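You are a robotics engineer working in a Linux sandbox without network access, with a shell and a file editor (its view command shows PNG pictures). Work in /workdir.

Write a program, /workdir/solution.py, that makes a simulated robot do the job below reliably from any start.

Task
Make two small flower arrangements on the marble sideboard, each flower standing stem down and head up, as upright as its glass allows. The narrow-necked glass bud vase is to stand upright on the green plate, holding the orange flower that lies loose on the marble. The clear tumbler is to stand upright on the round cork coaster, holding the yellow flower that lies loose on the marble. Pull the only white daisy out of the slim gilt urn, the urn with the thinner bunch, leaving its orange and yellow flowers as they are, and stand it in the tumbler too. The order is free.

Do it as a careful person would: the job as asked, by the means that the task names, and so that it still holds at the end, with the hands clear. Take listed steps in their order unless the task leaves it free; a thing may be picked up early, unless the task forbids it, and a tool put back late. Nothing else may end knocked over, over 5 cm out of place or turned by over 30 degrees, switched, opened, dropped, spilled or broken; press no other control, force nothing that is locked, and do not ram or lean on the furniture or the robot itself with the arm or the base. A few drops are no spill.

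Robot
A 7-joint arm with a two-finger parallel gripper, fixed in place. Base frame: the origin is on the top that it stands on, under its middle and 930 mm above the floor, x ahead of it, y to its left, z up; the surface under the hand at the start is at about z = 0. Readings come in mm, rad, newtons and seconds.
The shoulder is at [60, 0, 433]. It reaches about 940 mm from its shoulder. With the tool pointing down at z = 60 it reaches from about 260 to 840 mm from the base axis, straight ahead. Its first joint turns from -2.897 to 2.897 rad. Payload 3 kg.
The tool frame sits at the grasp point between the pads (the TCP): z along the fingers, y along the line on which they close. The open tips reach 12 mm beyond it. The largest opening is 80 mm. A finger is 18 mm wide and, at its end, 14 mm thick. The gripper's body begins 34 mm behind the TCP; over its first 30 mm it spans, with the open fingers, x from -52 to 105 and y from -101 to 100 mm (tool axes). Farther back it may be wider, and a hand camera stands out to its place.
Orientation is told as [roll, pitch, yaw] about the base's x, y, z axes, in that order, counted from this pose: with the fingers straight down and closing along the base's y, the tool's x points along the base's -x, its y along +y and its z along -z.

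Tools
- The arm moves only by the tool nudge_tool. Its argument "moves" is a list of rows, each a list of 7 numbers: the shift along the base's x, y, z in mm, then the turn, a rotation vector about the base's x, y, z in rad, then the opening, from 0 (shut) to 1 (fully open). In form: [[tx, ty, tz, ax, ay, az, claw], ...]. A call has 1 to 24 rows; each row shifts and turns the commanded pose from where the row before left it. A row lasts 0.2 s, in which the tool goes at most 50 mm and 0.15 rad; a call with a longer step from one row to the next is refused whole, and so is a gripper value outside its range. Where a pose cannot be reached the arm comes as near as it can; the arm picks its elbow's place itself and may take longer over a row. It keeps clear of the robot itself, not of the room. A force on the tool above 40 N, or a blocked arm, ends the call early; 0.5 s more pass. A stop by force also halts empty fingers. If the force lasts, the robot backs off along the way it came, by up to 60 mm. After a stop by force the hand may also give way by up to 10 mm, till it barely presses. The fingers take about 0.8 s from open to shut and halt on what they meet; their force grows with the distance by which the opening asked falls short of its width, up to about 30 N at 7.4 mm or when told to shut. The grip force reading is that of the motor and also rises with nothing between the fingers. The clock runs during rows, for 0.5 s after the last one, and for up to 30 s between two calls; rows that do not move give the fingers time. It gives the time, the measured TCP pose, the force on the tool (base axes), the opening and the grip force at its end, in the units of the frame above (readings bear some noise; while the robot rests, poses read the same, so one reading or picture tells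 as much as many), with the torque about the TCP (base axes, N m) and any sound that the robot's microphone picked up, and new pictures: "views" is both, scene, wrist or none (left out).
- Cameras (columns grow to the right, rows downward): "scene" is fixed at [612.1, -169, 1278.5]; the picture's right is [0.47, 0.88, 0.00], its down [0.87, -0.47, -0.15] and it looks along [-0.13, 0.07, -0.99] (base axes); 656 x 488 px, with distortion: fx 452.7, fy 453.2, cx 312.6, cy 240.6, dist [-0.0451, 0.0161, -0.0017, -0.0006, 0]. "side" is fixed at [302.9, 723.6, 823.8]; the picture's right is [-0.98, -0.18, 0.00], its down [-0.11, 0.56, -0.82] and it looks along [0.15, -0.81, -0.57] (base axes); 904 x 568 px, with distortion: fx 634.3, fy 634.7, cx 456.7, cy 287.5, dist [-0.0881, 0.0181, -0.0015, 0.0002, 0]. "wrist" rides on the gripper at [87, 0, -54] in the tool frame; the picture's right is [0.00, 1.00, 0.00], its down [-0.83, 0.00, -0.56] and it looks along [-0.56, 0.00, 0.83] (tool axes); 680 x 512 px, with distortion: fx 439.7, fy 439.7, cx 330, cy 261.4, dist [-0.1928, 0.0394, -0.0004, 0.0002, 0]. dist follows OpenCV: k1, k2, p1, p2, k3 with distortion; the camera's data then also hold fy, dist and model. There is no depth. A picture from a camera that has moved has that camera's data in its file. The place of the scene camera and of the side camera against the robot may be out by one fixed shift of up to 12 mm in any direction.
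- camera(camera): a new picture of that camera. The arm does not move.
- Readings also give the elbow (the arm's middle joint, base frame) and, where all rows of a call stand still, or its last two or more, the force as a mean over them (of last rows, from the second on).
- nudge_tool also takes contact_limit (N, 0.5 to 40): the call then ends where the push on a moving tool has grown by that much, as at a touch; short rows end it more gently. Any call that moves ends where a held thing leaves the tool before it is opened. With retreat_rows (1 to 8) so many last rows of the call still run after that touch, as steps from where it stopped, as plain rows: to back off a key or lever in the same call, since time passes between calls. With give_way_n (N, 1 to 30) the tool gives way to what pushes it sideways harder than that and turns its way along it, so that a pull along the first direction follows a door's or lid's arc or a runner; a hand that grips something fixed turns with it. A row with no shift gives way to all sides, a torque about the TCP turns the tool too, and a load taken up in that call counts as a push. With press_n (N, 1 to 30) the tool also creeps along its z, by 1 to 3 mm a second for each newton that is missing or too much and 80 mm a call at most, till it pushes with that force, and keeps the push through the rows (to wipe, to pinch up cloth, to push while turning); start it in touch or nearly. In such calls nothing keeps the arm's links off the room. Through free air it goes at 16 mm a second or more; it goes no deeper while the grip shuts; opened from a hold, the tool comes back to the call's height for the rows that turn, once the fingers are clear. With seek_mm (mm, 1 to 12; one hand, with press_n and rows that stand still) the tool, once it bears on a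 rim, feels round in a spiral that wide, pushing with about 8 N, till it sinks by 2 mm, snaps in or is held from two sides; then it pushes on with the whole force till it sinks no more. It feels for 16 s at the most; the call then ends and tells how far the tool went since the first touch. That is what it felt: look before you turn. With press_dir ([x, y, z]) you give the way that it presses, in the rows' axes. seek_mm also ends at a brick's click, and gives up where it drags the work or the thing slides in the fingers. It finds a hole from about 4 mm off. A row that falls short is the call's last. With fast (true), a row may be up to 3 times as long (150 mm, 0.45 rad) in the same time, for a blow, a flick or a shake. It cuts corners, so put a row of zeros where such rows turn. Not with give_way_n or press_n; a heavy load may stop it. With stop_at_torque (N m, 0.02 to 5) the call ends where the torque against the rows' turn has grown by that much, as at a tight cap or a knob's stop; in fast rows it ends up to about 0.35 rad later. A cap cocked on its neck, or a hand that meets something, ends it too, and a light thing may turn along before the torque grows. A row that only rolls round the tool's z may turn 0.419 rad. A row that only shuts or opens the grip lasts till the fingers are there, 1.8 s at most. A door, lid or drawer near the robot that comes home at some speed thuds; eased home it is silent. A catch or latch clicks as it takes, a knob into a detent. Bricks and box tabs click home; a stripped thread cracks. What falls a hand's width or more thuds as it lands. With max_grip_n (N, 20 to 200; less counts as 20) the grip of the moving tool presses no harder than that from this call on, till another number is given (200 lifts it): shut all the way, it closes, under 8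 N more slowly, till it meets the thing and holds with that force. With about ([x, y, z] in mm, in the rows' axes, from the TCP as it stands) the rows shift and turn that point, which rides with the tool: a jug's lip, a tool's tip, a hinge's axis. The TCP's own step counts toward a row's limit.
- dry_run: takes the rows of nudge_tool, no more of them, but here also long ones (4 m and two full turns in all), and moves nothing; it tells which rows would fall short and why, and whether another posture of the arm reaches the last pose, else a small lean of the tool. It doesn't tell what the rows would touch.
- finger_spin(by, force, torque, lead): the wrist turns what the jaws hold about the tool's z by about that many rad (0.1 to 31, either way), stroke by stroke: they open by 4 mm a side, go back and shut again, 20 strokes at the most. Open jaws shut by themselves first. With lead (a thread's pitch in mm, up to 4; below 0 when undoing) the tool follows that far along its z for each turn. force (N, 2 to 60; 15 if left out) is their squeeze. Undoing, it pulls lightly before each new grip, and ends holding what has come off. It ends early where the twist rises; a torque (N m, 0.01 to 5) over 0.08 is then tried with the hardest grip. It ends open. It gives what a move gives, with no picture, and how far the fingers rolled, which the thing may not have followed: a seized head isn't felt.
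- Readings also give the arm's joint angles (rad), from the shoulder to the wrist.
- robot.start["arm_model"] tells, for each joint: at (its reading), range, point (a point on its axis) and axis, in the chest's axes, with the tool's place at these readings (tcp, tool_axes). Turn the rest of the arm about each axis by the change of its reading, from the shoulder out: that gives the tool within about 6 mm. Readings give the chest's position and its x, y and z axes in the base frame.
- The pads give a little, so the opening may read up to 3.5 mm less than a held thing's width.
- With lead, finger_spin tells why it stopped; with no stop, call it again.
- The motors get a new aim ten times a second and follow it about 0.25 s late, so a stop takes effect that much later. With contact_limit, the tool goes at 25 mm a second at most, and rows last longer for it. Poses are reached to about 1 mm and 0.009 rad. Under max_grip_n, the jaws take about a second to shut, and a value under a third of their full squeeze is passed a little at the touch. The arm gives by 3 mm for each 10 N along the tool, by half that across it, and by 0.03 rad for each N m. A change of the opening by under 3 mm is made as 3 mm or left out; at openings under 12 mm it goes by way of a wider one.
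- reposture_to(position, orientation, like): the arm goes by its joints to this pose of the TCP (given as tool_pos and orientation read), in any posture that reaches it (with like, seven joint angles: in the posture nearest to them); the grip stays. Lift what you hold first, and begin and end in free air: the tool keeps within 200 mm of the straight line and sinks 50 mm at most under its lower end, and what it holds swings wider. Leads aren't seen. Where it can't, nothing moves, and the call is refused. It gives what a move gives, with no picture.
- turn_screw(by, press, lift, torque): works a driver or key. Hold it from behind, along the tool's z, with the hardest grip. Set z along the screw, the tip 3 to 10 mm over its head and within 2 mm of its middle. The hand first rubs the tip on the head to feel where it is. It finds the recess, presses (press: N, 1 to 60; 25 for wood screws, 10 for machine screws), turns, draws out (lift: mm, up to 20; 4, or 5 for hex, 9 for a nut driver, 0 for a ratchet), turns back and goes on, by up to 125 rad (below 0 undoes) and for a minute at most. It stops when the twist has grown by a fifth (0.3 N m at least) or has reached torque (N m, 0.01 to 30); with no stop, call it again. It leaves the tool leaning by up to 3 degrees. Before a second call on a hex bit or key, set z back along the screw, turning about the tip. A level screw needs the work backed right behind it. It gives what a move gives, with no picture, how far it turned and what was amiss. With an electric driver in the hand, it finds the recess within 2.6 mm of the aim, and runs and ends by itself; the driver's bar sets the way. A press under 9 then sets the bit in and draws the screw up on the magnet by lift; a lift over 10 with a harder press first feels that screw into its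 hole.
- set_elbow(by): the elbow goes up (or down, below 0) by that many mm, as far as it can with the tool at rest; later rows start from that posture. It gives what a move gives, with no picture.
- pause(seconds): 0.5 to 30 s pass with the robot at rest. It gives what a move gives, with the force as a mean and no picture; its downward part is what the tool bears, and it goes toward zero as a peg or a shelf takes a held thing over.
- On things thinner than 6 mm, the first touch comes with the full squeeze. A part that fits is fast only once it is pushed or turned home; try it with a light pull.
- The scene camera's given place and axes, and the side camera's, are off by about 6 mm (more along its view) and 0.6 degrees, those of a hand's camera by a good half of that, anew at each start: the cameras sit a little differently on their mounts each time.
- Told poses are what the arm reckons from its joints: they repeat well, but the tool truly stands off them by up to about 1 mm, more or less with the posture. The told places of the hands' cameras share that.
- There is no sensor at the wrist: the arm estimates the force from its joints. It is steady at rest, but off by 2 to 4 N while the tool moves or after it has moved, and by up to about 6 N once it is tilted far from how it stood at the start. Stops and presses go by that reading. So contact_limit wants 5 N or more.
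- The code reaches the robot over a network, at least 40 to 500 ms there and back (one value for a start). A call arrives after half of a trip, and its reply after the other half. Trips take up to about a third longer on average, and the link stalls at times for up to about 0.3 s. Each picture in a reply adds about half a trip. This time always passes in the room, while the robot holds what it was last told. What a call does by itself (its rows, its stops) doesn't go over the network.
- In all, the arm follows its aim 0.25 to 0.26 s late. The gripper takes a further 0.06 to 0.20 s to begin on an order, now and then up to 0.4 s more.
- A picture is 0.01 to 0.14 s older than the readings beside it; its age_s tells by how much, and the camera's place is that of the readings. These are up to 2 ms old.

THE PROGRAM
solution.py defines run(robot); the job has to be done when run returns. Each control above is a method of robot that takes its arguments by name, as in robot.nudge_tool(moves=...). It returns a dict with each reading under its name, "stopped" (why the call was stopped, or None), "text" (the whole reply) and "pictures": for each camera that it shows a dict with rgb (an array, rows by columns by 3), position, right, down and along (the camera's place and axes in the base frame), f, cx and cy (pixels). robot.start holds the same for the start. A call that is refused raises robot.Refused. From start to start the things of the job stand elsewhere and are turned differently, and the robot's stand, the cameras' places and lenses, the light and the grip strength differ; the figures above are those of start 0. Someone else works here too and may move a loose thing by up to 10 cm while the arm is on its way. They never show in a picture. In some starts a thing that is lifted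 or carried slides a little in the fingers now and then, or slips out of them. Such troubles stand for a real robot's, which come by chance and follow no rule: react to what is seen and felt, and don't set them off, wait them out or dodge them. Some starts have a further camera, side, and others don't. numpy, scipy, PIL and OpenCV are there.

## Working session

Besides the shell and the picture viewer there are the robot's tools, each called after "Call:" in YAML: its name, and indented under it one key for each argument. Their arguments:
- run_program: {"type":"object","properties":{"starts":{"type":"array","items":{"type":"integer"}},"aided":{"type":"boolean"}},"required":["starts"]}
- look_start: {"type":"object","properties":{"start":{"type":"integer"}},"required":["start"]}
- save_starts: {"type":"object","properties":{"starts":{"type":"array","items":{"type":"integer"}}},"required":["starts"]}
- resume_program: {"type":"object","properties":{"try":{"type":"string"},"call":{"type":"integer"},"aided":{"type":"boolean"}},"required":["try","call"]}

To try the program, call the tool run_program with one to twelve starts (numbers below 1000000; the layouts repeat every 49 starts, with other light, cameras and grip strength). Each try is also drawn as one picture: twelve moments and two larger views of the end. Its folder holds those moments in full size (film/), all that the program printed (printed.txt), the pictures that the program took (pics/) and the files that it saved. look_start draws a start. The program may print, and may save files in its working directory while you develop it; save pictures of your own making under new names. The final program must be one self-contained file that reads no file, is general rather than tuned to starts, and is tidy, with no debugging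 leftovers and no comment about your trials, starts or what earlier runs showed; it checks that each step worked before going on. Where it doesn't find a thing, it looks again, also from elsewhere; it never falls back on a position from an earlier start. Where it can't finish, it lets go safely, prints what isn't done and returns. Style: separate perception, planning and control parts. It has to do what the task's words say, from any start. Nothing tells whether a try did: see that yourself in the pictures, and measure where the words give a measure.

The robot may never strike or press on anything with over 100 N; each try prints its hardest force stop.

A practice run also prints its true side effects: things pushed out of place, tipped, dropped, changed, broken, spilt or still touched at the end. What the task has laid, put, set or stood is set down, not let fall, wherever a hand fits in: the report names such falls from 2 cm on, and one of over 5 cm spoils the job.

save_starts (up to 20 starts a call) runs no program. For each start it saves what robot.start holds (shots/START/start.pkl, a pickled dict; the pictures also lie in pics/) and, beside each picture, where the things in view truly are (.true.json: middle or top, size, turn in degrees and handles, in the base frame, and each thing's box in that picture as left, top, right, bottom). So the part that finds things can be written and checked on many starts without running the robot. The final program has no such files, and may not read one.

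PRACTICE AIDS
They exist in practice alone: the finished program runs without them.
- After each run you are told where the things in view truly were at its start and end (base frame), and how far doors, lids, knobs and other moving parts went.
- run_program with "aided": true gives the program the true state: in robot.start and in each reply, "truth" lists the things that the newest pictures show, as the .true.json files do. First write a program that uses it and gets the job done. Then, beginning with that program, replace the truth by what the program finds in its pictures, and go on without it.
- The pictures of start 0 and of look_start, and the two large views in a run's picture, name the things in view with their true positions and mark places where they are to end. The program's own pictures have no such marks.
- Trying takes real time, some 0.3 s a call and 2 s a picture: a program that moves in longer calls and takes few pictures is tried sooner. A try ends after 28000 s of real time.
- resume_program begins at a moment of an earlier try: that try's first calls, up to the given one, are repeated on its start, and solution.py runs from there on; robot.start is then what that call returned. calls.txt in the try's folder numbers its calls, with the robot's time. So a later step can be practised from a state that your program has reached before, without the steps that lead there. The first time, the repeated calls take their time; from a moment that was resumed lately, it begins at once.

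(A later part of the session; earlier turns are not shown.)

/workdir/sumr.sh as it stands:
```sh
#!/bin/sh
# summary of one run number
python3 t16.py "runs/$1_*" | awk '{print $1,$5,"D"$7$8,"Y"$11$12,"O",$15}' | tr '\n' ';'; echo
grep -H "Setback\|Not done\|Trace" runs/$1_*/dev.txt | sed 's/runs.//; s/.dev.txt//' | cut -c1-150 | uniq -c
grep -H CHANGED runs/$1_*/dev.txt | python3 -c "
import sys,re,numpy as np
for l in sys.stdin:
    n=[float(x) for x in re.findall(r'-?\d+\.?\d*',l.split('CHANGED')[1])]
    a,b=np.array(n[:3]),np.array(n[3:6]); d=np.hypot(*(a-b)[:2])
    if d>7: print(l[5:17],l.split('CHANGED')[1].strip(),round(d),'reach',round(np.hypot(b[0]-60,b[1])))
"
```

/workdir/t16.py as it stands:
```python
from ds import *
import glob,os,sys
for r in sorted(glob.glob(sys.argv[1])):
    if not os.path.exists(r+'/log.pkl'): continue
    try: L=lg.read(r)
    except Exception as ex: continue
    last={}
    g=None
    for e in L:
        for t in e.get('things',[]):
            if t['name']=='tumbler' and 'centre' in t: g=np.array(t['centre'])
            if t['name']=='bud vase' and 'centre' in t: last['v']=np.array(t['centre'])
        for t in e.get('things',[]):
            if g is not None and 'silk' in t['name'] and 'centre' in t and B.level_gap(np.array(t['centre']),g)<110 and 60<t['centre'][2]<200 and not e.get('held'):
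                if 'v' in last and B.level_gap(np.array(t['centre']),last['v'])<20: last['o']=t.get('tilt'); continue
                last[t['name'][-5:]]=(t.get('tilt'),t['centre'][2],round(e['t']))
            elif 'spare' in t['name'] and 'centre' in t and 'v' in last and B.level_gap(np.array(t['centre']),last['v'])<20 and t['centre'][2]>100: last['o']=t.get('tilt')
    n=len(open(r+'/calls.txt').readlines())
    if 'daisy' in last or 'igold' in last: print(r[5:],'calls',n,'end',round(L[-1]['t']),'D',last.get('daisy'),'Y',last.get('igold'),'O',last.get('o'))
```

Call:
run_program:
  starts: [200,201,202,203,204,205,206,207,208,209,210,211]
  aided: true

```text
start 200: the program ran to its end; ended at 498 s after 269 calls; force stops 0; side effects: none; picture: runs/079_start200/film.png
truly, at the start (base frame, mm): spare silk marigold middle [380.0, -16.0, 13.0], turned 180.0 degrees; bud vase top [341.0, -200.0, 12.0], turned 145.0 degrees; bud vase middle [341.0, -200.0, 75.0], turned 145.0 degrees; side plate top [629.0, 14.0, 6.0], turned 80.0 degrees; tumbler middle [851.0, -24.0, 46.0], turned -92.0 degrees; coaster top [820.0, -184.0, 6.0], turned 4.0 degrees; silk daisy middle [138.0, -235.0, 319.0], turned -180.0 degrees; tumbler top [851.0, -24.0, 12.0], turned -92.0 degrees; spare silk marigold middle [260.0, -16.0, 13.0], turned 180.0 degrees; silk marigold middle [243.0, -226.0, 288.0], turned 180.0 degrees; silk marigold middle [253.0, -292.0, 282.0], turned -180.0 degrees; silk marigold middle [223.0, -192.0, 289.0], turned -180.0 degrees; silk marigold middle [250.0, -216.0, 251.0], turned 180.0 degrees; silk marigold middle [231.0, -332.0, 285.0], turned 180.0 degrees; silk marigold middle [253.0, -261.0, 251.0], turned -180.0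 degrees; silk marigold middle [249.0, -319.0, 254.0], turned -180.0 degrees
truly, at the end (base frame, mm): spare silk marigold middle [628.0, 12.0, 133.0], turned 56.0 degrees; bud vase top [631.0, 12.0, 18.0], turned 66.0 degrees; bud vase middle [631.0, 12.0, 81.0], turned 66.0 degrees; side plate top [629.0, 14.0, 6.0], turned 80.0 degrees; tumbler middle [819.0, -183.0, 52.0], turned -116.0 degrees; coaster top [820.0, -184.0, 6.0], turned 4.0 degrees; silk daisy middle [783.0, -251.0, 103.0], turned -71.0 degrees; tumbler top [819.0, -183.0, 18.0], turned -116.0 degrees; spare silk marigold middle [783.0, -175.0, 132.0], turned 63.0 degrees; silk marigold middle [223.0, -192.0, 289.0], turned -180.0 degrees; silk marigold middle [243.0, -226.0, 288.0], turned 180.0 degrees; silk marigold middle [150.0, -178.0, 278.0], turned 180.0 degrees; silk marigold middle [253.0, -292.0, 282.0], turned -180.0 degrees
truly, parts that move: silver drawer slides from 0 (shut) to 400 (open) mm: 0 at the start, 0 to 0 on the way, 0 at the end; drawer key turns from 0 (shut) to 90 (open) degrees: -0 at the start, -0 to -0 on the way, -0 at the end; silver drawer ring turns from 0 (shut) to 120 (open) degrees: 0 at the start, 0 to 0 on the way, 0 at the end; candle drawer ring turns from 0 (shut) to 120 (open) degrees: 0 at the start, 0 to 0 on the way, 0 at the end

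start 201: the program ran to its end; ended at 464 s after 250 calls; force stops 0; side effects: none; picture: runs/079_start201/film.png
truly, at the start (base frame, mm): spare silk marigold middle [328.0, -351.0, 13.0], turned 135.0 degrees; bud vase top [182.0, -450.0, 12.0], turned 45.0 degrees; bud vase middle [182.0, -450.0, 75.0], turned 45.0 degrees; side plate top [508.0, -469.0, 6.0], turned -180.0 degrees; tumbler middle [473.0, -733.0, 46.0], turned -154.0 degrees; coaster top [281.0, -595.0, 6.0], turned 95.0 degrees; silk daisy middle [3.0, -335.0, 319.0], turned 135.0 degrees; tumbler top [473.0, -733.0, 12.0], turned -154.0 degrees; spare silk marigold middle [243.0, -266.0, 13.0], turned 135.0 degrees; silk marigold middle [92.0, -364.0, 289.0], turned 135.0 degrees; silk marigold middle [83.0, -402.0, 288.0], turned 135.0 degrees; silk marigold middle [51.0, -303.0, 278.0], turned 135.0 degrees; silk marigold middle [69.0, -322.0, 251.0], turned 135.0 degrees; silk marigold middle [95.0, -401.0, 251.0], turned 135.0 degrees; silk marigold middle [28.0, -287.0, 252.0], turned 134.0 degrees; silk marigold middle [43.0, -456.0, 282.0], turned 135.0 degrees
truly, at the end (base frame, mm): spare silk marigold middle [505.0, -468.0, 133.0], turned 2.0 degrees; bud vase top [508.0, -469.0, 18.0], turned -5.0 degrees; bud vase middle [508.0, -469.0, 81.0], turned -5.0 degrees; side plate top [508.0, -469.0, 6.0], turned -180.0 degrees; tumbler middle [287.0, -592.0, 52.0], turned -99.0 degrees; coaster top [282.0, -596.0, 6.0], turned 95.0 degrees; silk daisy middle [326.0, -658.0, 104.0], turned -10.0 degrees; tumbler top [287.0, -592.0, 18.0], turned -99.0 degrees; spare silk marigold middle [295.0, -557.0, 133.0], turned -13.0 degrees; silk marigold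 middle [92.0, -364.0, 289.0], turned 135.0 degrees; silk marigold middle [51.0, -303.0, 278.0], turned 135.0 degrees; silk marigold middle [83.0, -402.0, 288.0], turned 135.0 degrees; silk marigold middle [-26.0, -303.0, 287.0], turned 135.0 degrees; silk marigold middle [69.0, -322.0, 251.0], turned 135.0 degrees; silk marigold middle [43.0, -456.0, 282.0], turned 135.0 degrees
truly, parts that move: crystal drop turns from -50 (shut) to 50 (open) degrees: 0 at the start, 0 to 0 on the way, 0 at the end; silver drawer slides from 0 (shut) to 400 (open) mm: 0 at the start, 0 to 0 on the way, 0 at the end; drawer key turns from 0 (shut) to 90 (open) degrees: -0 at the start, -0 to -0 on the way, -0 at the end; silver drawer ring turns from 0 (shut) to 120 (open) degrees: 0 at the start, 0 to 0 on the way, 0 at the end

start 202: the program ran to its end; ended at 412 s after 209 calls; force stops 0; side effects: none; picture: runs/079_start202/film.png
truly, at the start (base frame, mm): spare silk marigold middle [480.0, 34.0, 13.0], turned 180.0 degrees; bud vase top [587.0, 76.0, 12.0], turned -27.0 degrees; bud vase middle [587.0, 76.0, 75.0], turned -27.0 degrees; side plate top [817.0, 95.0, 6.0], turned 100.0 degrees; tumbler middle [777.0, -186.0, 46.0], turned 105.0 degrees; coaster top [658.0, -102.0, 6.0], turned -99.0 degrees; silk daisy middle [238.0, -185.0, 319.0], turned -180.0 degrees; tumbler top [777.0, -186.0, 12.0], turned 105.0 degrees; spare silk marigold middle [360.0, 34.0, 13.0], turned 180.0 degrees; silk marigold middle [331.0, -282.0, 285.0], turned 180.0 degrees; silk marigold middle [353.0, -242.0, 282.0], turned -180.0 degrees; silk marigold middle [278.0, -307.0, 288.0], turned 180.0 degrees; silk marigold middle [343.0, -176.0,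 288.0], turned 180.0 degrees; silk marigold middle [349.0, -269.0, 254.0], turned -180.0 degrees; silk marigold middle [323.0, -142.0, 289.0], turned -180.0 degrees; silk marigold middle [320.0, -301.0, 250.0], turned 180.0 degrees
truly, at the end (base frame, mm): spare silk marigold middle [817.0, 99.0, 133.0], turned 60.0 degrees; bud vase top [818.0, 96.0, 18.0], turned -27.0 degrees; bud vase middle [818.0, 96.0, 81.0], turned -27.0 degrees; side plate top [817.0, 95.0, 6.0], turned 100.0 degrees; tumbler middle [657.0, -96.0, 52.0], turned 110.0 degrees; coaster top [658.0, -101.0, 6.0], turned -99.0 degrees; silk daisy middle [637.0, -170.0, 104.0], turned -58.0 degrees; tumbler top [657.0, -96.0, 18.0], turned 110.0 degrees; spare silk marigold middle [631.0, -70.0, 132.0], turned 47.0 degrees; silk marigold middle [323.0, -142.0, 289.0], turned -180.0 degrees; silk marigold middle [343.0, -176.0, 288.0], turned 180.0 degrees; silk marigold middle [250.0, -128.0, 278.0], turned 180.0 degrees; silk marigold middle [196.0, -183.0, 287.0], turned -180.0 degrees; silk marigold middle [353.0, -242.0, 282.0], turned -180.0 degrees; silk marigold middle [276.0, -129.0, 251.0], turned -180.0 degrees; silk marigold middle [331.0, -282.0, 285.0], turned 180.0 degrees
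truly, parts that move: silver drawer slides from 0 (shut) to 400 (open) mm: 0 at the start, 0 to 0 on the way, 0 at the end; drawer key turns from 0 (shut) to 90 (open) degrees: -0 at the start, -0 to -0 on the way, -0 at the end; silver drawer ring turns from 0 (shut) to 120 (open) degrees: 0 at the start, 0 to 0 on the way, 0 at the end

start 203: the program ran to its end; ended at 396 s after 210 calls; force stops 0; side effects: none; picture: runs/079_start203/film.png
truly, at the start (base frame, mm): spare silk marigold middle [328.0, -351.0, 13.0], turned 135.0 degrees; bud vase top [176.0, -457.0, 12.0], turned 62.0 degrees; bud vase middle [176.0, -457.0, 75.0], turned 62.0 degrees; side plate top [603.0, -508.0, 6.0], turned -127.0 degrees; tumbler middle [503.0, -714.0, 46.0], turned 149.0 degrees; coaster top [331.0, -618.0, 6.0], turned -98.0 degrees; silk daisy middle [3.0, -335.0, 319.0], turned 135.0 degrees; tumbler top [503.0, -714.0, 12.0], turned 149.0 degrees; spare silk marigold middle [243.0, -266.0, 13.0], turned 135.0 degrees; silk marigold middle [43.0, -456.0, 282.0], turned 135.0 degrees; silk marigold middle [83.0, -402.0, 288.0], turned 135.0 degrees; silk marigold middle [-1.0, -469.0, 285.0], turned 135.0 degrees; silk marigold middle [92.0, -364.0, 289.0], turned 135.0 degrees; silk marigold middle [-56.0, -449.0, 288.0], turned 135.0 degrees; silk marigold middle [21.0, -472.0, 254.0], turned 135.0 degrees; silk marigold middle [65.0, -434.0, 251.0], turned 135.0 degrees
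truly, at the end (base frame, mm): spare silk marigold middle [603.0, -512.0, 133.0], turned -10.0 degrees; bud vase top [604.0, -509.0, 18.0], turned 87.0 degrees; bud vase middle [604.0, -509.0, 81.0], turned 87.0 degrees; side plate top [603.0, -508.0, 6.0], turned -127.0 degrees; tumbler middle [331.0, -614.0, 52.0], turned 149.0 degrees; coaster top [331.0, -618.0, 6.0], turned -98.0 degrees; silk daisy middle [256.0, -633.0, 103.0], turned -120.0 degrees; tumbler top [331.0, -614.0, 18.0], turned 149.0 degrees; spare silk marigold middle [330.0, -578.0, 132.0], turned 1.0 degrees; silk marigold middle [92.0, -364.0, 289.0], turned 135.0 degrees; silk marigold middle [51.0, -303.0, 278.0], turned 135.0 degrees; silk marigold middle [83.0, -402.0, 288.0], turned 135.0 degrees; silk marigold middle [-26.0, -303.0, 287.0], turned 135.0 degrees; silk marigold middle [69.0, -322.0, 251.0], turned 135.0 degrees; silk marigold middle [43.0, -456.0, 282.0], turned 135.0 degrees
truly, parts that move: crystal drop turns from -50 (shut) to 50 (open) degrees: 0 at the start, 0 to 0 on the way, 0 at the end; silver drawer slides from 0 (shut) to 400 (open) mm: 0 at the start, 0 to 0 on the way, 0 at the end; drawer key turns from 0 (shut) to 90 (open) degrees: -0 at the start, -0 to -0 on the way, -0 at the end; silver drawer ring turns from 0 (shut) to 120 (open) degrees: 0 at the start, 0 to 0 on the way, 0 at the end

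start 204: the program ran to its end; ended at 391 s after 205 calls; force stops 0; side effects: none; picture: runs/079_start204/film.png
truly, at the start (base frame, mm): spare silk marigold middle [430.0, -16.0, 13.0], turned 180.0 degrees; bud vase top [472.0, -219.0, 12.0], turned -27.0 degrees; bud vase middle [472.0, -219.0, 75.0], turned -27.0 degrees; side plate top [792.0, 7.0, 6.0], turned 19.0 degrees; tumbler middle [891.0, -203.0, 46.0], turned -79.0 degrees; coaster top [697.0, -196.0, 6.0], turned 103.0 degrees; silk daisy middle [188.0, -235.0, 319.0], turned -180.0 degrees; tumbler top [891.0, -203.0, 12.0], turned -79.0 degrees; spare silk marigold middle [310.0, -16.0, 13.0], turned 180.0 degrees; silk marigold middle [293.0, -226.0, 288.0], turned 180.0 degrees; silk marigold middle [273.0, -192.0, 289.0], turned -180.0 degrees; silk marigold middle [303.0, -293.0, 282.0], turned -180.0 degrees; silk marigold middle [200.0, -178.0, 278.0], turned 180.0 degrees; silk marigold middle [281.0, -332.0, 285.0], turned 180.0 degrees; silk marigold middle [300.0, -216.0, 251.0], turned 180.0 degrees; silk marigold middle [145.0, -233.0, 287.0], turned -180.0 degrees
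truly, at the end (base frame, mm): spare silk marigold middle [791.0, 2.0, 133.0], turned 37.0 degrees; bud vase top [791.0, 5.0, 18.0], turned -107.0 degrees; bud vase middle [791.0, 5.0, 81.0], turned -107.0 degrees; side plate top [792.0, 7.0, 6.0], turned 19.0 degrees; tumbler middle [697.0, -194.0, 52.0], turned -104.0 degrees; coaster top [697.0, -196.0, 6.0], turned 103.0 degrees; silk daisy middle [623.0, -216.0, 104.0], turned -117.0 degrees; tumbler top [697.0, -194.0, 18.0], turned -104.0 degrees; spare silk marigold middle [688.0, -159.0, 132.0], turned 14.0 degrees; silk marigold middle [273.0, -192.0, 289.0], turned -180.0 degrees; silk marigold middle [293.0, -226.0, 288.0], turned 180.0 degrees; silk marigold middle [200.0, -178.0, 278.0], turned 180.0 degrees; silk marigold middle [303.0, -293.0, 282.0], turned -180.0 degrees
truly, parts that move: silver drawer slides from 0 (shut) to 400 (open) mm: 0 at the start, 0 to 0 on the way, 0 at the end; drawer key turns from 0 (shut) to 90 (open) degrees: -0 at the start, -0 to -0 on the way, -0 at the end; silver drawer ring turns from 0 (shut) to 120 (open) degrees: 0 at the start, 0 to 0 on the way, 0 at the end; candle drawer ring turns from 0 (shut) to 120 (open) degrees: 0 at the start, 0 to 0 on the way, 0 at the end

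start 205: the program ran to its end; ended at 414 s after 214 calls; force stops 0; side effects: none; picture: runs/079_start205/film.png
truly, at the start (base frame, mm): spare silk marigold middle [328.0, -351.0, 13.0], turned 135.0 degrees; bud vase top [149.0, -462.0, 12.0], turned 144.0 degrees; bud vase middle [149.0, -462.0, 75.0], turned 144.0 degrees; side plate top [523.0, -445.0, 6.0], turned -76.0 degrees; tumbler middle [598.0, -676.0, 46.0], turned 84.0 degrees; coaster top [361.0, -597.0, 6.0], turned -134.0 degrees; silk daisy middle [3.0, -335.0, 319.0], turned 135.0 degrees; tumbler top [598.0, -676.0, 12.0], turned 84.0 degrees; spare silk marigold middle [243.0, -266.0, 13.0], turned 135.0 degrees; silk marigold middle [83.0, -402.0, 288.0], turned 135.0 degrees; silk marigold middle [43.0, -456.0, 282.0], turned 135.0 degrees; silk marigold middle [-1.0, -469.0, 285.0], turned 135.0 degrees; silk marigold middle [92.0, -364.0, 289.0], turned 135.0 degrees; silk marigold middle [-56.0, -449.0, 288.0], turned 135.0 degrees; silk marigold middle [21.0, -472.0, 254.0], turned 135.0 degrees; silk marigold middle [65.0, -434.0, 251.0], turned 135.0 degrees
truly, at the end (base frame, mm): spare silk marigold middle [525.0, -445.0, 133.0], turned -3.0 degrees; bud vase top [523.0, -444.0, 18.0], turned -165.0 degrees; bud vase middle [523.0, -444.0, 81.0], turned -165.0 degrees; side plate top [523.0, -445.0, 6.0], turned -76.0 degrees; tumbler middle [360.0, -592.0, 52.0], turned 80.0 degrees; coaster top [361.0, -596.0, 6.0], turned -134.0 degrees; silk daisy middle [283.0, -592.0, 103.0], turned -136.0 degrees; tumbler top [360.0, -592.0, 18.0], turned 80.0 degrees; spare silk marigold middle [359.0, -557.0, 132.0], turned 3.0 degrees; silk marigold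 middle [92.0, -364.0, 289.0], turned 135.0 degrees; silk marigold middle [51.0, -303.0, 278.0], turned 135.0 degrees; silk marigold middle [83.0, -402.0, 288.0], turned 135.0 degrees; silk marigold middle [-26.0, -303.0, 287.0], turned 135.0 degrees; silk marigold middle [69.0, -322.0, 251.0], turned 135.0 degrees; silk marigold middle [43.0, -456.0, 282.0], turned 135.0 degrees
truly, parts that move: crystal drop turns from -50 (shut) to 50 (open) degrees: 0 at the start, 0 to 0 on the way, 0 at the end; silver drawer slides from 0 (shut) to 400 (open) mm: 0 at the start, 0 to 0 on the way, 0 at the end; drawer key turns from 0 (shut) to 90 (open) degrees: -0 at the start, -0 to -0 on the way, -0 at the end; silver drawer ring turns from 0 (shut) to 120 (open) degrees: 0 at the start, 0 to 0 on the way, 0 at the end

start 206: the program ran to its end; ended at 442 s after 202 calls; force stops 0; side effects: none; picture: runs/079_start206/film.png
truly, at the start (base frame, mm): spare silk marigold middle [328.0, -280.0, 13.0], turned 135.0 degrees; bud vase middle [307.0, -413.0, 75.0], turned 149.0 degrees; side plate top [549.0, -464.0, 6.0], turned 130.0 degrees; tumbler middle [467.0, -732.0, 46.0], turned -34.0 degrees; coaster top [382.0, -584.0, 6.0], turned 0.0 degrees; silk daisy middle [3.0, -264.0, 319.0], turned 135.0 degrees; tumbler top [467.0, -732.0, 12.0], turned -34.0 degrees; spare silk marigold middle [243.0, -195.0, 13.0], turned 135.0 degrees; silk marigold middle [83.0, -332.0, 288.0], turned 135.0 degrees; silk marigold middle [43.0, -386.0, 282.0], turned 135.0 degrees; silk marigold middle [-1.0, -398.0, 285.0], turned 135.0 degrees; silk marigold middle [92.0, -293.0, 289.0], turned 135.0 degrees; silk marigold middle [-56.0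, -378.0, 288.0], turned 135.0 degrees; silk marigold middle [65.0, -363.0, 251.0], turned 135.0 degrees; silk marigold middle [21.0, -402.0, 254.0], turned 135.0 degrees; silk marigold middle [95.0, -330.0, 251.0], turned 135.0 degrees
truly, at the end (base frame, mm): spare silk marigold middle [551.0, -467.0, 133.0], turned -6.0 degrees; bud vase top [549.0, -464.0, 18.0], turned 149.0 degrees; bud vase middle [549.0, -464.0, 81.0], turned 149.0 degrees; side plate top [549.0, -464.0, 6.0], turned 130.0 degrees; tumbler middle [383.0, -580.0, 52.0], turned -115.0 degrees; coaster top [382.0, -583.0, 6.0], turned 0.0 degrees; silk daisy middle [306.0, -577.0, 104.0], turned -137.0 degrees; tumbler top [383.0, -580.0, 18.0], turned -115.0 degrees; spare silk marigold middle [386.0, -545.0, 132.0], turned 2.0 degrees; silk marigold middle [92.0, -293.0, 289.0], turned 135.0 degrees; silk marigold middle [83.0, -332.0, 288.0], turned 135.0 degrees; silk marigold middle [51.0, -232.0, 278.0], turned 135.0 degrees; silk marigold middle [43.0, -386.0, 282.0], turned 135.0 degrees; silk marigold middle [-26.0, -232.0, 287.0], turned 135.0 degrees; silk marigold middle [-1.0, -398.0, 285.0], turned 135.0 degrees; silk marigold middle [69.0, -252.0, 251.0], turned 135.0 degrees
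truly, parts that move: drawer key turns from 0 (shut) to 90 (open) degrees: -0 at the start, -0 to -0 on the way, -0 at the end; silver drawer ring turns from 0 (shut) to 120 (open) degrees: 0 at the start, 0 to 0 on the way, 0 at the end; candle drawer ring turns from 0 (shut) to 120 (open) degrees: 0 at the start, 0 to 0 on the way, 0 at the end

start 207: the program ran to its end; ended at 402 s after 195 calls; force stops 0; side effects: none; picture: runs/079_start207/film.png
truly, at the start (base frame, mm): spare silk marigold middle [328.0, -351.0, 13.0], turned 135.0 degrees; bud vase top [221.0, -532.0, 12.0], turned 156.0 degrees; bud vase middle [221.0, -532.0, 75.0], turned 156.0 degrees; side plate top [472.0, -441.0, 6.0], turned -131.0 degrees; tumbler middle [624.0, -559.0, 46.0], turned -61.0 degrees; coaster top [322.0, -651.0, 6.0], turned -128.0 degrees; silk daisy middle [3.0, -335.0, 319.0], turned 135.0 degrees; tumbler top [624.0, -559.0, 12.0], turned -61.0 degrees; spare silk marigold middle [243.0, -266.0, 13.0], turned 135.0 degrees; silk marigold middle [-1.0, -469.0, 285.0], turned 135.0 degrees; silk marigold middle [-56.0, -449.0, 288.0], turned 135.0 degrees; silk marigold middle [43.0, -456.0, 282.0], turned 135.0 degrees; silk marigold middle [-82.0, -390.0, 283.0], turned 135.0 degrees; silk marigold middle [83.0, -402.0, 288.0], turned 135.0 degrees; silk marigold middle [-22.0, -474.0, 250.0], turned 135.0 degrees; silk marigold middle [21.0, -472.0, 254.0], turned 135.0 degrees
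truly, at the end (base frame, mm): spare silk marigold middle [474.0, -441.0, 133.0], turned -49.0 degrees; bud vase top [471.0, -443.0, 18.0], turned 156.0 degrees; bud vase middle [471.0, -443.0, 81.0], turned 156.0 degrees; side plate top [472.0, -441.0, 6.0], turned -131.0 degrees; tumbler middle [325.0, -648.0, 52.0], turned -86.0 degrees; coaster top [322.0, -650.0, 6.0], turned -128.0 degrees; silk daisy middle [248.0, -646.0, 104.0], turned -134.0 degrees; tumbler top [325.0, -648.0, 18.0], turned -86.0 degrees; spare silk marigold middle [322.0, -612.0, 132.0], turned 3.0 degrees; silk marigold middle [92.0, -364.0, 289.0], turned 135.0 degrees; silk marigold middle [51.0, -303.0, 278.0], turned 135.0 degrees; silk marigold middle [83.0, -402.0, 288.0], turned 135.0 degrees; silk marigold middle [-26.0, -303.0, 287.0], turned 135.0 degrees; silk marigold middle [69.0, -322.0, 251.0], turned 135.0 degrees; silk marigold middle [43.0, -456.0, 282.0], turned 135.0 degrees
truly, parts that move: drawer key turns from 0 (shut) to 90 (open) degrees: -0 at the start, -0 to -0 on the way, -0 at the end; silver drawer slides from 0 (shut) to 400 (open) mm: 0 at the start, 0 to 0 on the way, 0 at the end; silver drawer ring turns from 0 (shut) to 120 (open) degrees: 0 at the start, 0 to 0 on the way, 0 at the end

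start 208: the program ran to its end; ended at 400 s after 219 calls; force stops 0; side effects: none; picture: runs/079_start208/film.png
truly, at the start (base frame, mm): spare silk marigold middle [430.0, -16.0, 13.0], turned 180.0 degrees; bud vase top [467.0, -194.0, 12.0], turned 25.0 degrees; bud vase middle [467.0, -194.0, 75.0], turned 25.0 degrees; side plate top [787.0, 10.0, 6.0], turned -83.0 degrees; tumbler middle [810.0, -190.0, 46.0], turned -160.0 degrees; coaster top [600.0, -122.0, 6.0], turned 0.0 degrees; silk daisy middle [188.0, -235.0, 319.0], turned -180.0 degrees; tumbler top [810.0, -190.0, 12.0], turned -160.0 degrees; spare silk marigold middle [310.0, -16.0, 13.0], turned 180.0 degrees; silk marigold middle [293.0, -226.0, 288.0], turned 180.0 degrees; silk marigold middle [303.0, -293.0, 282.0], turned -180.0 degrees; silk marigold middle [281.0, -332.0, 285.0], turned 180.0 degrees; silk marigold middle [273.0, -192.0, 289.0], turned -180.0 degrees; silk marigold middle [227.0, -357.0, 288.0], turned 180.0 degrees; silk marigold middle [303.0, -261.0, 251.0], turned -180.0 degrees; silk marigold middle [299.0, -319.0, 254.0], turned -180.0 degrees
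truly, at the end (base frame, mm): spare silk marigold middle [787.0, -3.0, 133.0], turned 24.0 degrees; bud vase top [786.0, 0.0, 18.0], turned 50.0 degrees; bud vase middle [786.0, 0.0, 81.0], turned 50.0 degrees; side plate top [787.0, 10.0, 6.0], turned -83.0 degrees; tumbler middle [600.0, -122.0, 52.0], turned -136.0 degrees; coaster top [600.0, -122.0, 6.0], turned 0.0 degrees; silk daisy middle [578.0, -196.0, 103.0], turned -59.0 degrees; tumbler top [600.0, -122.0, 18.0], turned -136.0 degrees; spare silk marigold middle [581.0, -91.0, 132.0], turned 32.0 degrees; silk marigold middle [273.0, -192.0, 289.0], turned -180.0 degrees; silk marigold middle [293.0, -226.0, 288.0], turned 180.0 degrees; silk marigold middle [200.0, -178.0, 278.0], turned 180.0 degrees; silk marigold middle [303.0, -293.0, 282.0], turned -180.0 degrees; silk marigold middle [226.0, -180.0, 251.0], turned 180.0 degrees
truly, parts that move: drawer key turns from 0 (shut) to 90 (open) degrees: -0 at the start, -0 to -0 on the way, -0 at the end; silver drawer ring turns from 0 (shut) to 120 (open) degrees: 0 at the start, 0 to 0 on the way, 0 at the end

start 209: the program ran to its end; ended at 466 s after 249 calls; force stops 0; side effects: none; picture: runs/079_start209/film.png
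truly, at the start (base frame, mm): spare silk marigold middle [380.0, -16.0, 13.0], turned 180.0 degrees; bud vase top [359.0, -216.0, 12.0], turned -118.0 degrees; bud vase middle [359.0, -216.0, 75.0], turned -118.0 degrees; side plate top [620.0, 27.0, 6.0], turned -59.0 degrees; tumbler middle [810.0, -225.0, 46.0], turned -34.0 degrees; coaster top [597.0, -232.0, 6.0], turned 70.0 degrees; silk daisy middle [138.0, -235.0, 319.0], turned -180.0 degrees; tumbler top [810.0, -225.0, 12.0], turned -34.0 degrees; spare silk marigold middle [260.0, -16.0, 13.0], turned 180.0 degrees; silk marigold middle [243.0, -226.0, 288.0], turned 180.0 degrees; silk marigold middle [223.0, -192.0, 289.0], turned -180.0 degrees; silk marigold middle [253.0, -292.0, 282.0], turned -180.0 degrees; silk marigold middle [250.0, -216.0, 251.0], turned 180.0 degrees; silk marigold middle [253.0, -261.0, 251.0], turned -180.0 degrees; silk marigold middle [150.0, -178.0, 278.0], turned 180.0 degrees; silk marigold middle [176.0, -179.0, 251.0], turned -180.0 degrees
truly, at the end (base frame, mm): spare silk marigold middle [622.0, 27.0, 133.0], turned 18.0 degrees; bud vase top [621.0, 25.0, 18.0], turned -158.0 degrees; bud vase middle [621.0, 25.0, 81.0], turned -158.0 degrees; side plate top [620.0, 27.0, 6.0], turned -59.0 degrees; tumbler middle [595.0, -233.0, 52.0], turned -60.0 degrees; coaster top [597.0, -231.0, 6.0], turned 70.0 degrees; silk daisy middle [528.0, -269.0, 104.0], turned -107.0 degrees; tumbler top [595.0, -233.0, 18.0], turned -60.0 degrees; spare silk marigold middle [577.0, -201.0, 132.0], turned 19.0 degrees; silk marigold middle [223.0, -192.0, 289.0], turned -180.0 degrees; silk marigold middle [243.0, -226.0, 288.0], turned 180.0 degrees; silk marigold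 middle [150.0, -178.0, 278.0], turned 180.0 degrees; silk marigold middle [253.0, -292.0, 282.0], turned -180.0 degrees
truly, parts that move: silver drawer slides from 0 (shut) to 400 (open) mm: 0 at the start, 0 to 0 on the way, 0 at the end; drawer key turns from 0 (shut) to 90 (open) degrees: -0 at the start, -0 to -0 on the way, -0 at the end; silver drawer ring turns from 0 (shut) to 120 (open) degrees: 0 at the start, 0 to 0 on the way, 0 at the end

start 210: the program ran to its end; ended at 461 s after 225 calls; force stops 0; side effects: none; picture: runs/079_start210/film.png
truly, at the start (base frame, mm): spare silk marigold middle [328.0, -351.0, 13.0], turned 135.0 degrees; bud vase top [192.0, -482.0, 12.0], turned 177.0 degrees; bud vase middle [192.0, -482.0, 75.0], turned 177.0 degrees; side plate top [506.0, -438.0, 6.0], turned -109.0 degrees; tumbler middle [559.0, -689.0, 46.0], turned -12.0 degrees; coaster top [378.0, -641.0, 6.0], turned -154.0 degrees; silk daisy middle [3.0, -335.0, 319.0], turned 135.0 degrees; tumbler top [559.0, -689.0, 12.0], turned -12.0 degrees; spare silk marigold middle [243.0, -266.0, 13.0], turned 135.0 degrees; silk marigold middle [92.0, -364.0, 289.0], turned 135.0 degrees
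truly, at the end (base frame, mm): spare silk marigold middle [505.0, -440.0, 133.0], turned -44.0 degrees; bud vase top [507.0, -438.0, 18.0], turned 172.0 degrees; bud vase middle [507.0, -438.0, 81.0], turned 172.0 degrees; side plate top [506.0, -438.0, 6.0], turned -109.0 degrees; tumbler middle [374.0, -635.0, 52.0], turned -38.0 degrees; coaster top [376.0, -641.0, 6.0], turned -154.0 degrees; silk daisy middle [297.0, -633.0, 104.0], turned -135.0 degrees; tumbler top [374.0, -635.0, 18.0], turned -38.0 degrees; spare silk marigold middle [363.0, -601.0, 132.0], turned 17.0 degrees; silk marigold middle [92.0, -364.0, 289.0], turned 135.0 degrees; silk marigold middle [51.0, -303.0, 278.0], turned 135.0 degrees; silk marigold middle [83.0, -402.0, 288.0], turned 135.0 degrees; silk marigold middle [-26.0, -303.0, 287.0], turned 135.0 degrees; silk marigold middle [69.0, -322.0, 251.0], turned 135.0 degrees; silk marigold middle [43.0, -456.0, 282.0], turned 135.0 degrees
truly, parts that move: silver drawer slides from 0 (shut) to 400 (open) mm: 0 at the start, 0 to 0 on the way, 0 at the end; drawer key turns from 0 (shut) to 90 (open) degrees: -0 at the start, -0 to -0 on the way, -0 at the end; silver drawer ring turns from 0 (shut) to 120 (open) degrees: 0 at the start, 0 to 0 on the way, 0 at the end

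start 211: the program ran to its end; ended at 399 s after 199 calls; force stops 0; side effects: none; picture: runs/079_start211/film.png
truly, at the start (base frame, mm): spare silk marigold middle [328.0, -351.0, 13.0], turned 135.0 degrees; bud vase top [222.0, -528.0, 12.0], turned 132.0 degrees; bud vase middle [222.0, -528.0, 75.0], turned 132.0 degrees; side plate top [565.0, -523.0, 6.0], turned -48.0 degrees; tumbler middle [513.0, -740.0, 46.0], turned -60.0 degrees; coaster top [332.0, -629.0, 6.0], turned 135.0 degrees; silk daisy middle [3.0, -335.0, 319.0], turned 135.0 degrees; tumbler top [513.0, -740.0, 12.0], turned -60.0 degrees; spare silk marigold middle [243.0, -266.0, 13.0], turned 135.0 degrees; silk marigold middle [92.0, -364.0, 289.0], turned 135.0 degrees; silk marigold middle [83.0, -402.0, 288.0], turned 135.0 degrees; silk marigold middle [51.0, -303.0, 278.0], turned 135.0 degrees; silk marigold middle [69.0, -322.0, 251.0], turned 135.0 degrees; silk marigold middle [95.0, -401.0, 251.0], turned 135.0 degrees; silk marigold middle [43.0, -456.0, 282.0], turned 135.0 degrees; silk marigold middle [28.0, -287.0, 252.0], turned 134.0 degrees
truly, at the end (base frame, mm): spare silk marigold middle [563.0, -521.0, 133.0], turned 8.0 degrees; bud vase top [564.0, -523.0, 18.0], turned 82.0 degrees; bud vase middle [564.0, -523.0, 81.0], turned 82.0 degrees; side plate top [565.0, -523.0, 6.0], turned -48.0 degrees; tumbler middle [334.0, -627.0, 52.0], turned -112.0 degrees; coaster top [333.0, -629.0, 6.0], turned 135.0 degrees; silk daisy middle [259.0, -643.0, 103.0], turned -121.0 degrees; tumbler top [335.0, -627.0, 18.0], turned -112.0 degrees; spare silk marigold middle [351.0, -596.0, 133.0], turned -28.0 degrees; silk marigold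 middle [92.0, -364.0, 289.0], turned 135.0 degrees; silk marigold middle [51.0, -303.0, 278.0], turned 135.0 degrees; silk marigold middle [83.0, -402.0, 288.0], turned 135.0 degrees; silk marigold middle [-26.0, -303.0, 287.0], turned 135.0 degrees; silk marigold middle [69.0, -322.0, 251.0], turned 135.0 degrees; silk marigold middle [43.0, -456.0, 282.0], turned 135.0 degrees
truly, parts that move: silver drawer slides from 0 (shut) to 400 (open) mm: 0 at the start, 0 to 0 on the way, 0 at the end; drawer key turns from 0 (shut) to 90 (open) degrees: -0 at the start, -0 to -0 on the way, -0 at the end; silver drawer ring turns from 0 (shut) to 120 (open) degrees: 0 at the start, 0 to 0 on the way, 0 at the end; candle drawer ring turns from 0 (shut) to 120 (open) degrees: 0 at the start, 0 to 0 on the way, 0 at the end
```

```bash
cd /workdir && ./sumr.sh 079
```

```text
079_start200 490 D(40,103.0, Y(3,132.0, O 2;079_start201 458 D(39,104.0, Y(3,133.0, O 3;079_start202 402 D(39,104.0, Y(3,132.0, O 2;079_start203 389 D(39,103.0, Y(3,132.0, O 2;079_start204 385 D(39,104.0, Y(3,132.0, O 2;079_start205 405 D(40,103.0, Y(3,132.0, O 2;079_start206 435 D(39,104.0, Y(3,132.0, O 2;079_start207 396 D(39,104.0, Y(3,132.0, O 2;079_start208 393 D(39,103.0, Y(3,132.0, O 3;079_start209 450 D(39,104.0, Y(4,132.0, O 3;079_start210 456 D(39,104.0, Y(3,132.0, O 2;079_start211 393 D(39,103.0, Y(3,133.0, O 3;
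      1 079_start200:Setback: the tumbler has moved.
      1 079_start201:Setback: the tumbler has moved.
      1 079_start205:Setback: the tumbler has moved.
      1 079_start209:Setback: the tumbler has moved.
      1 079_start210:Setback: the tumbler has moved.
079_start200 tumbler [851. -24.  46.] -> [807. -60.  46.] 0 57 reach 749
079_start201 tumbler [ 473. -733.   46.] -> [ 509. -692.   46.] 0 55 reach 825
079_start201 tumbler [ 285. -590.   84.] -> [ 287. -583.   52.] 0 7 reach 626
079_start205 tumbler [ 598. -676.   46.] -> [ 512. -662.   46.] 0 87 reach 802
079_start209 tumbler [ 810. -225.   46.] -> [ 812. -125.   46.] 0 100 reach 762
079_start210 tumbler [ 559. -689.   46.] -> [ 624. -677.   46.] 0 66 reach 881
```

```bash
cd /workdir && rm -rf src_079 && cp -r src src_079 && ./build.sh final && cp solution.py final_080.py && cat src/00_head.py && grep -n "open(\|pickle\|truth\|debug\|TODO" solution.py; grep -c "" solution.py; grep -n "print(" solution.py
```

```text
"""Makes two small flower arrangements on a marble sideboard.

The parts, in order: geometry, the things and their sizes, perception (pictures
to places), planning (places to motions), control (motions to robot calls) and
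the job itself, which looks, acts and checks step by step.
"""

import copy
import heapq
from collections import Counter
from dataclasses import dataclass, field, replace
from functools import cached_property
from itertools import product

import cv2
import numpy as np
from scipy import ndimage, optimize
from scipy.spatial.transform import Rotation


2780
2760:            print(f'Setback: {setback}.')
2776:        print('Not done: ' + '; '.join(undone) + '.' if undone else 'Both arrangements are made.')
```

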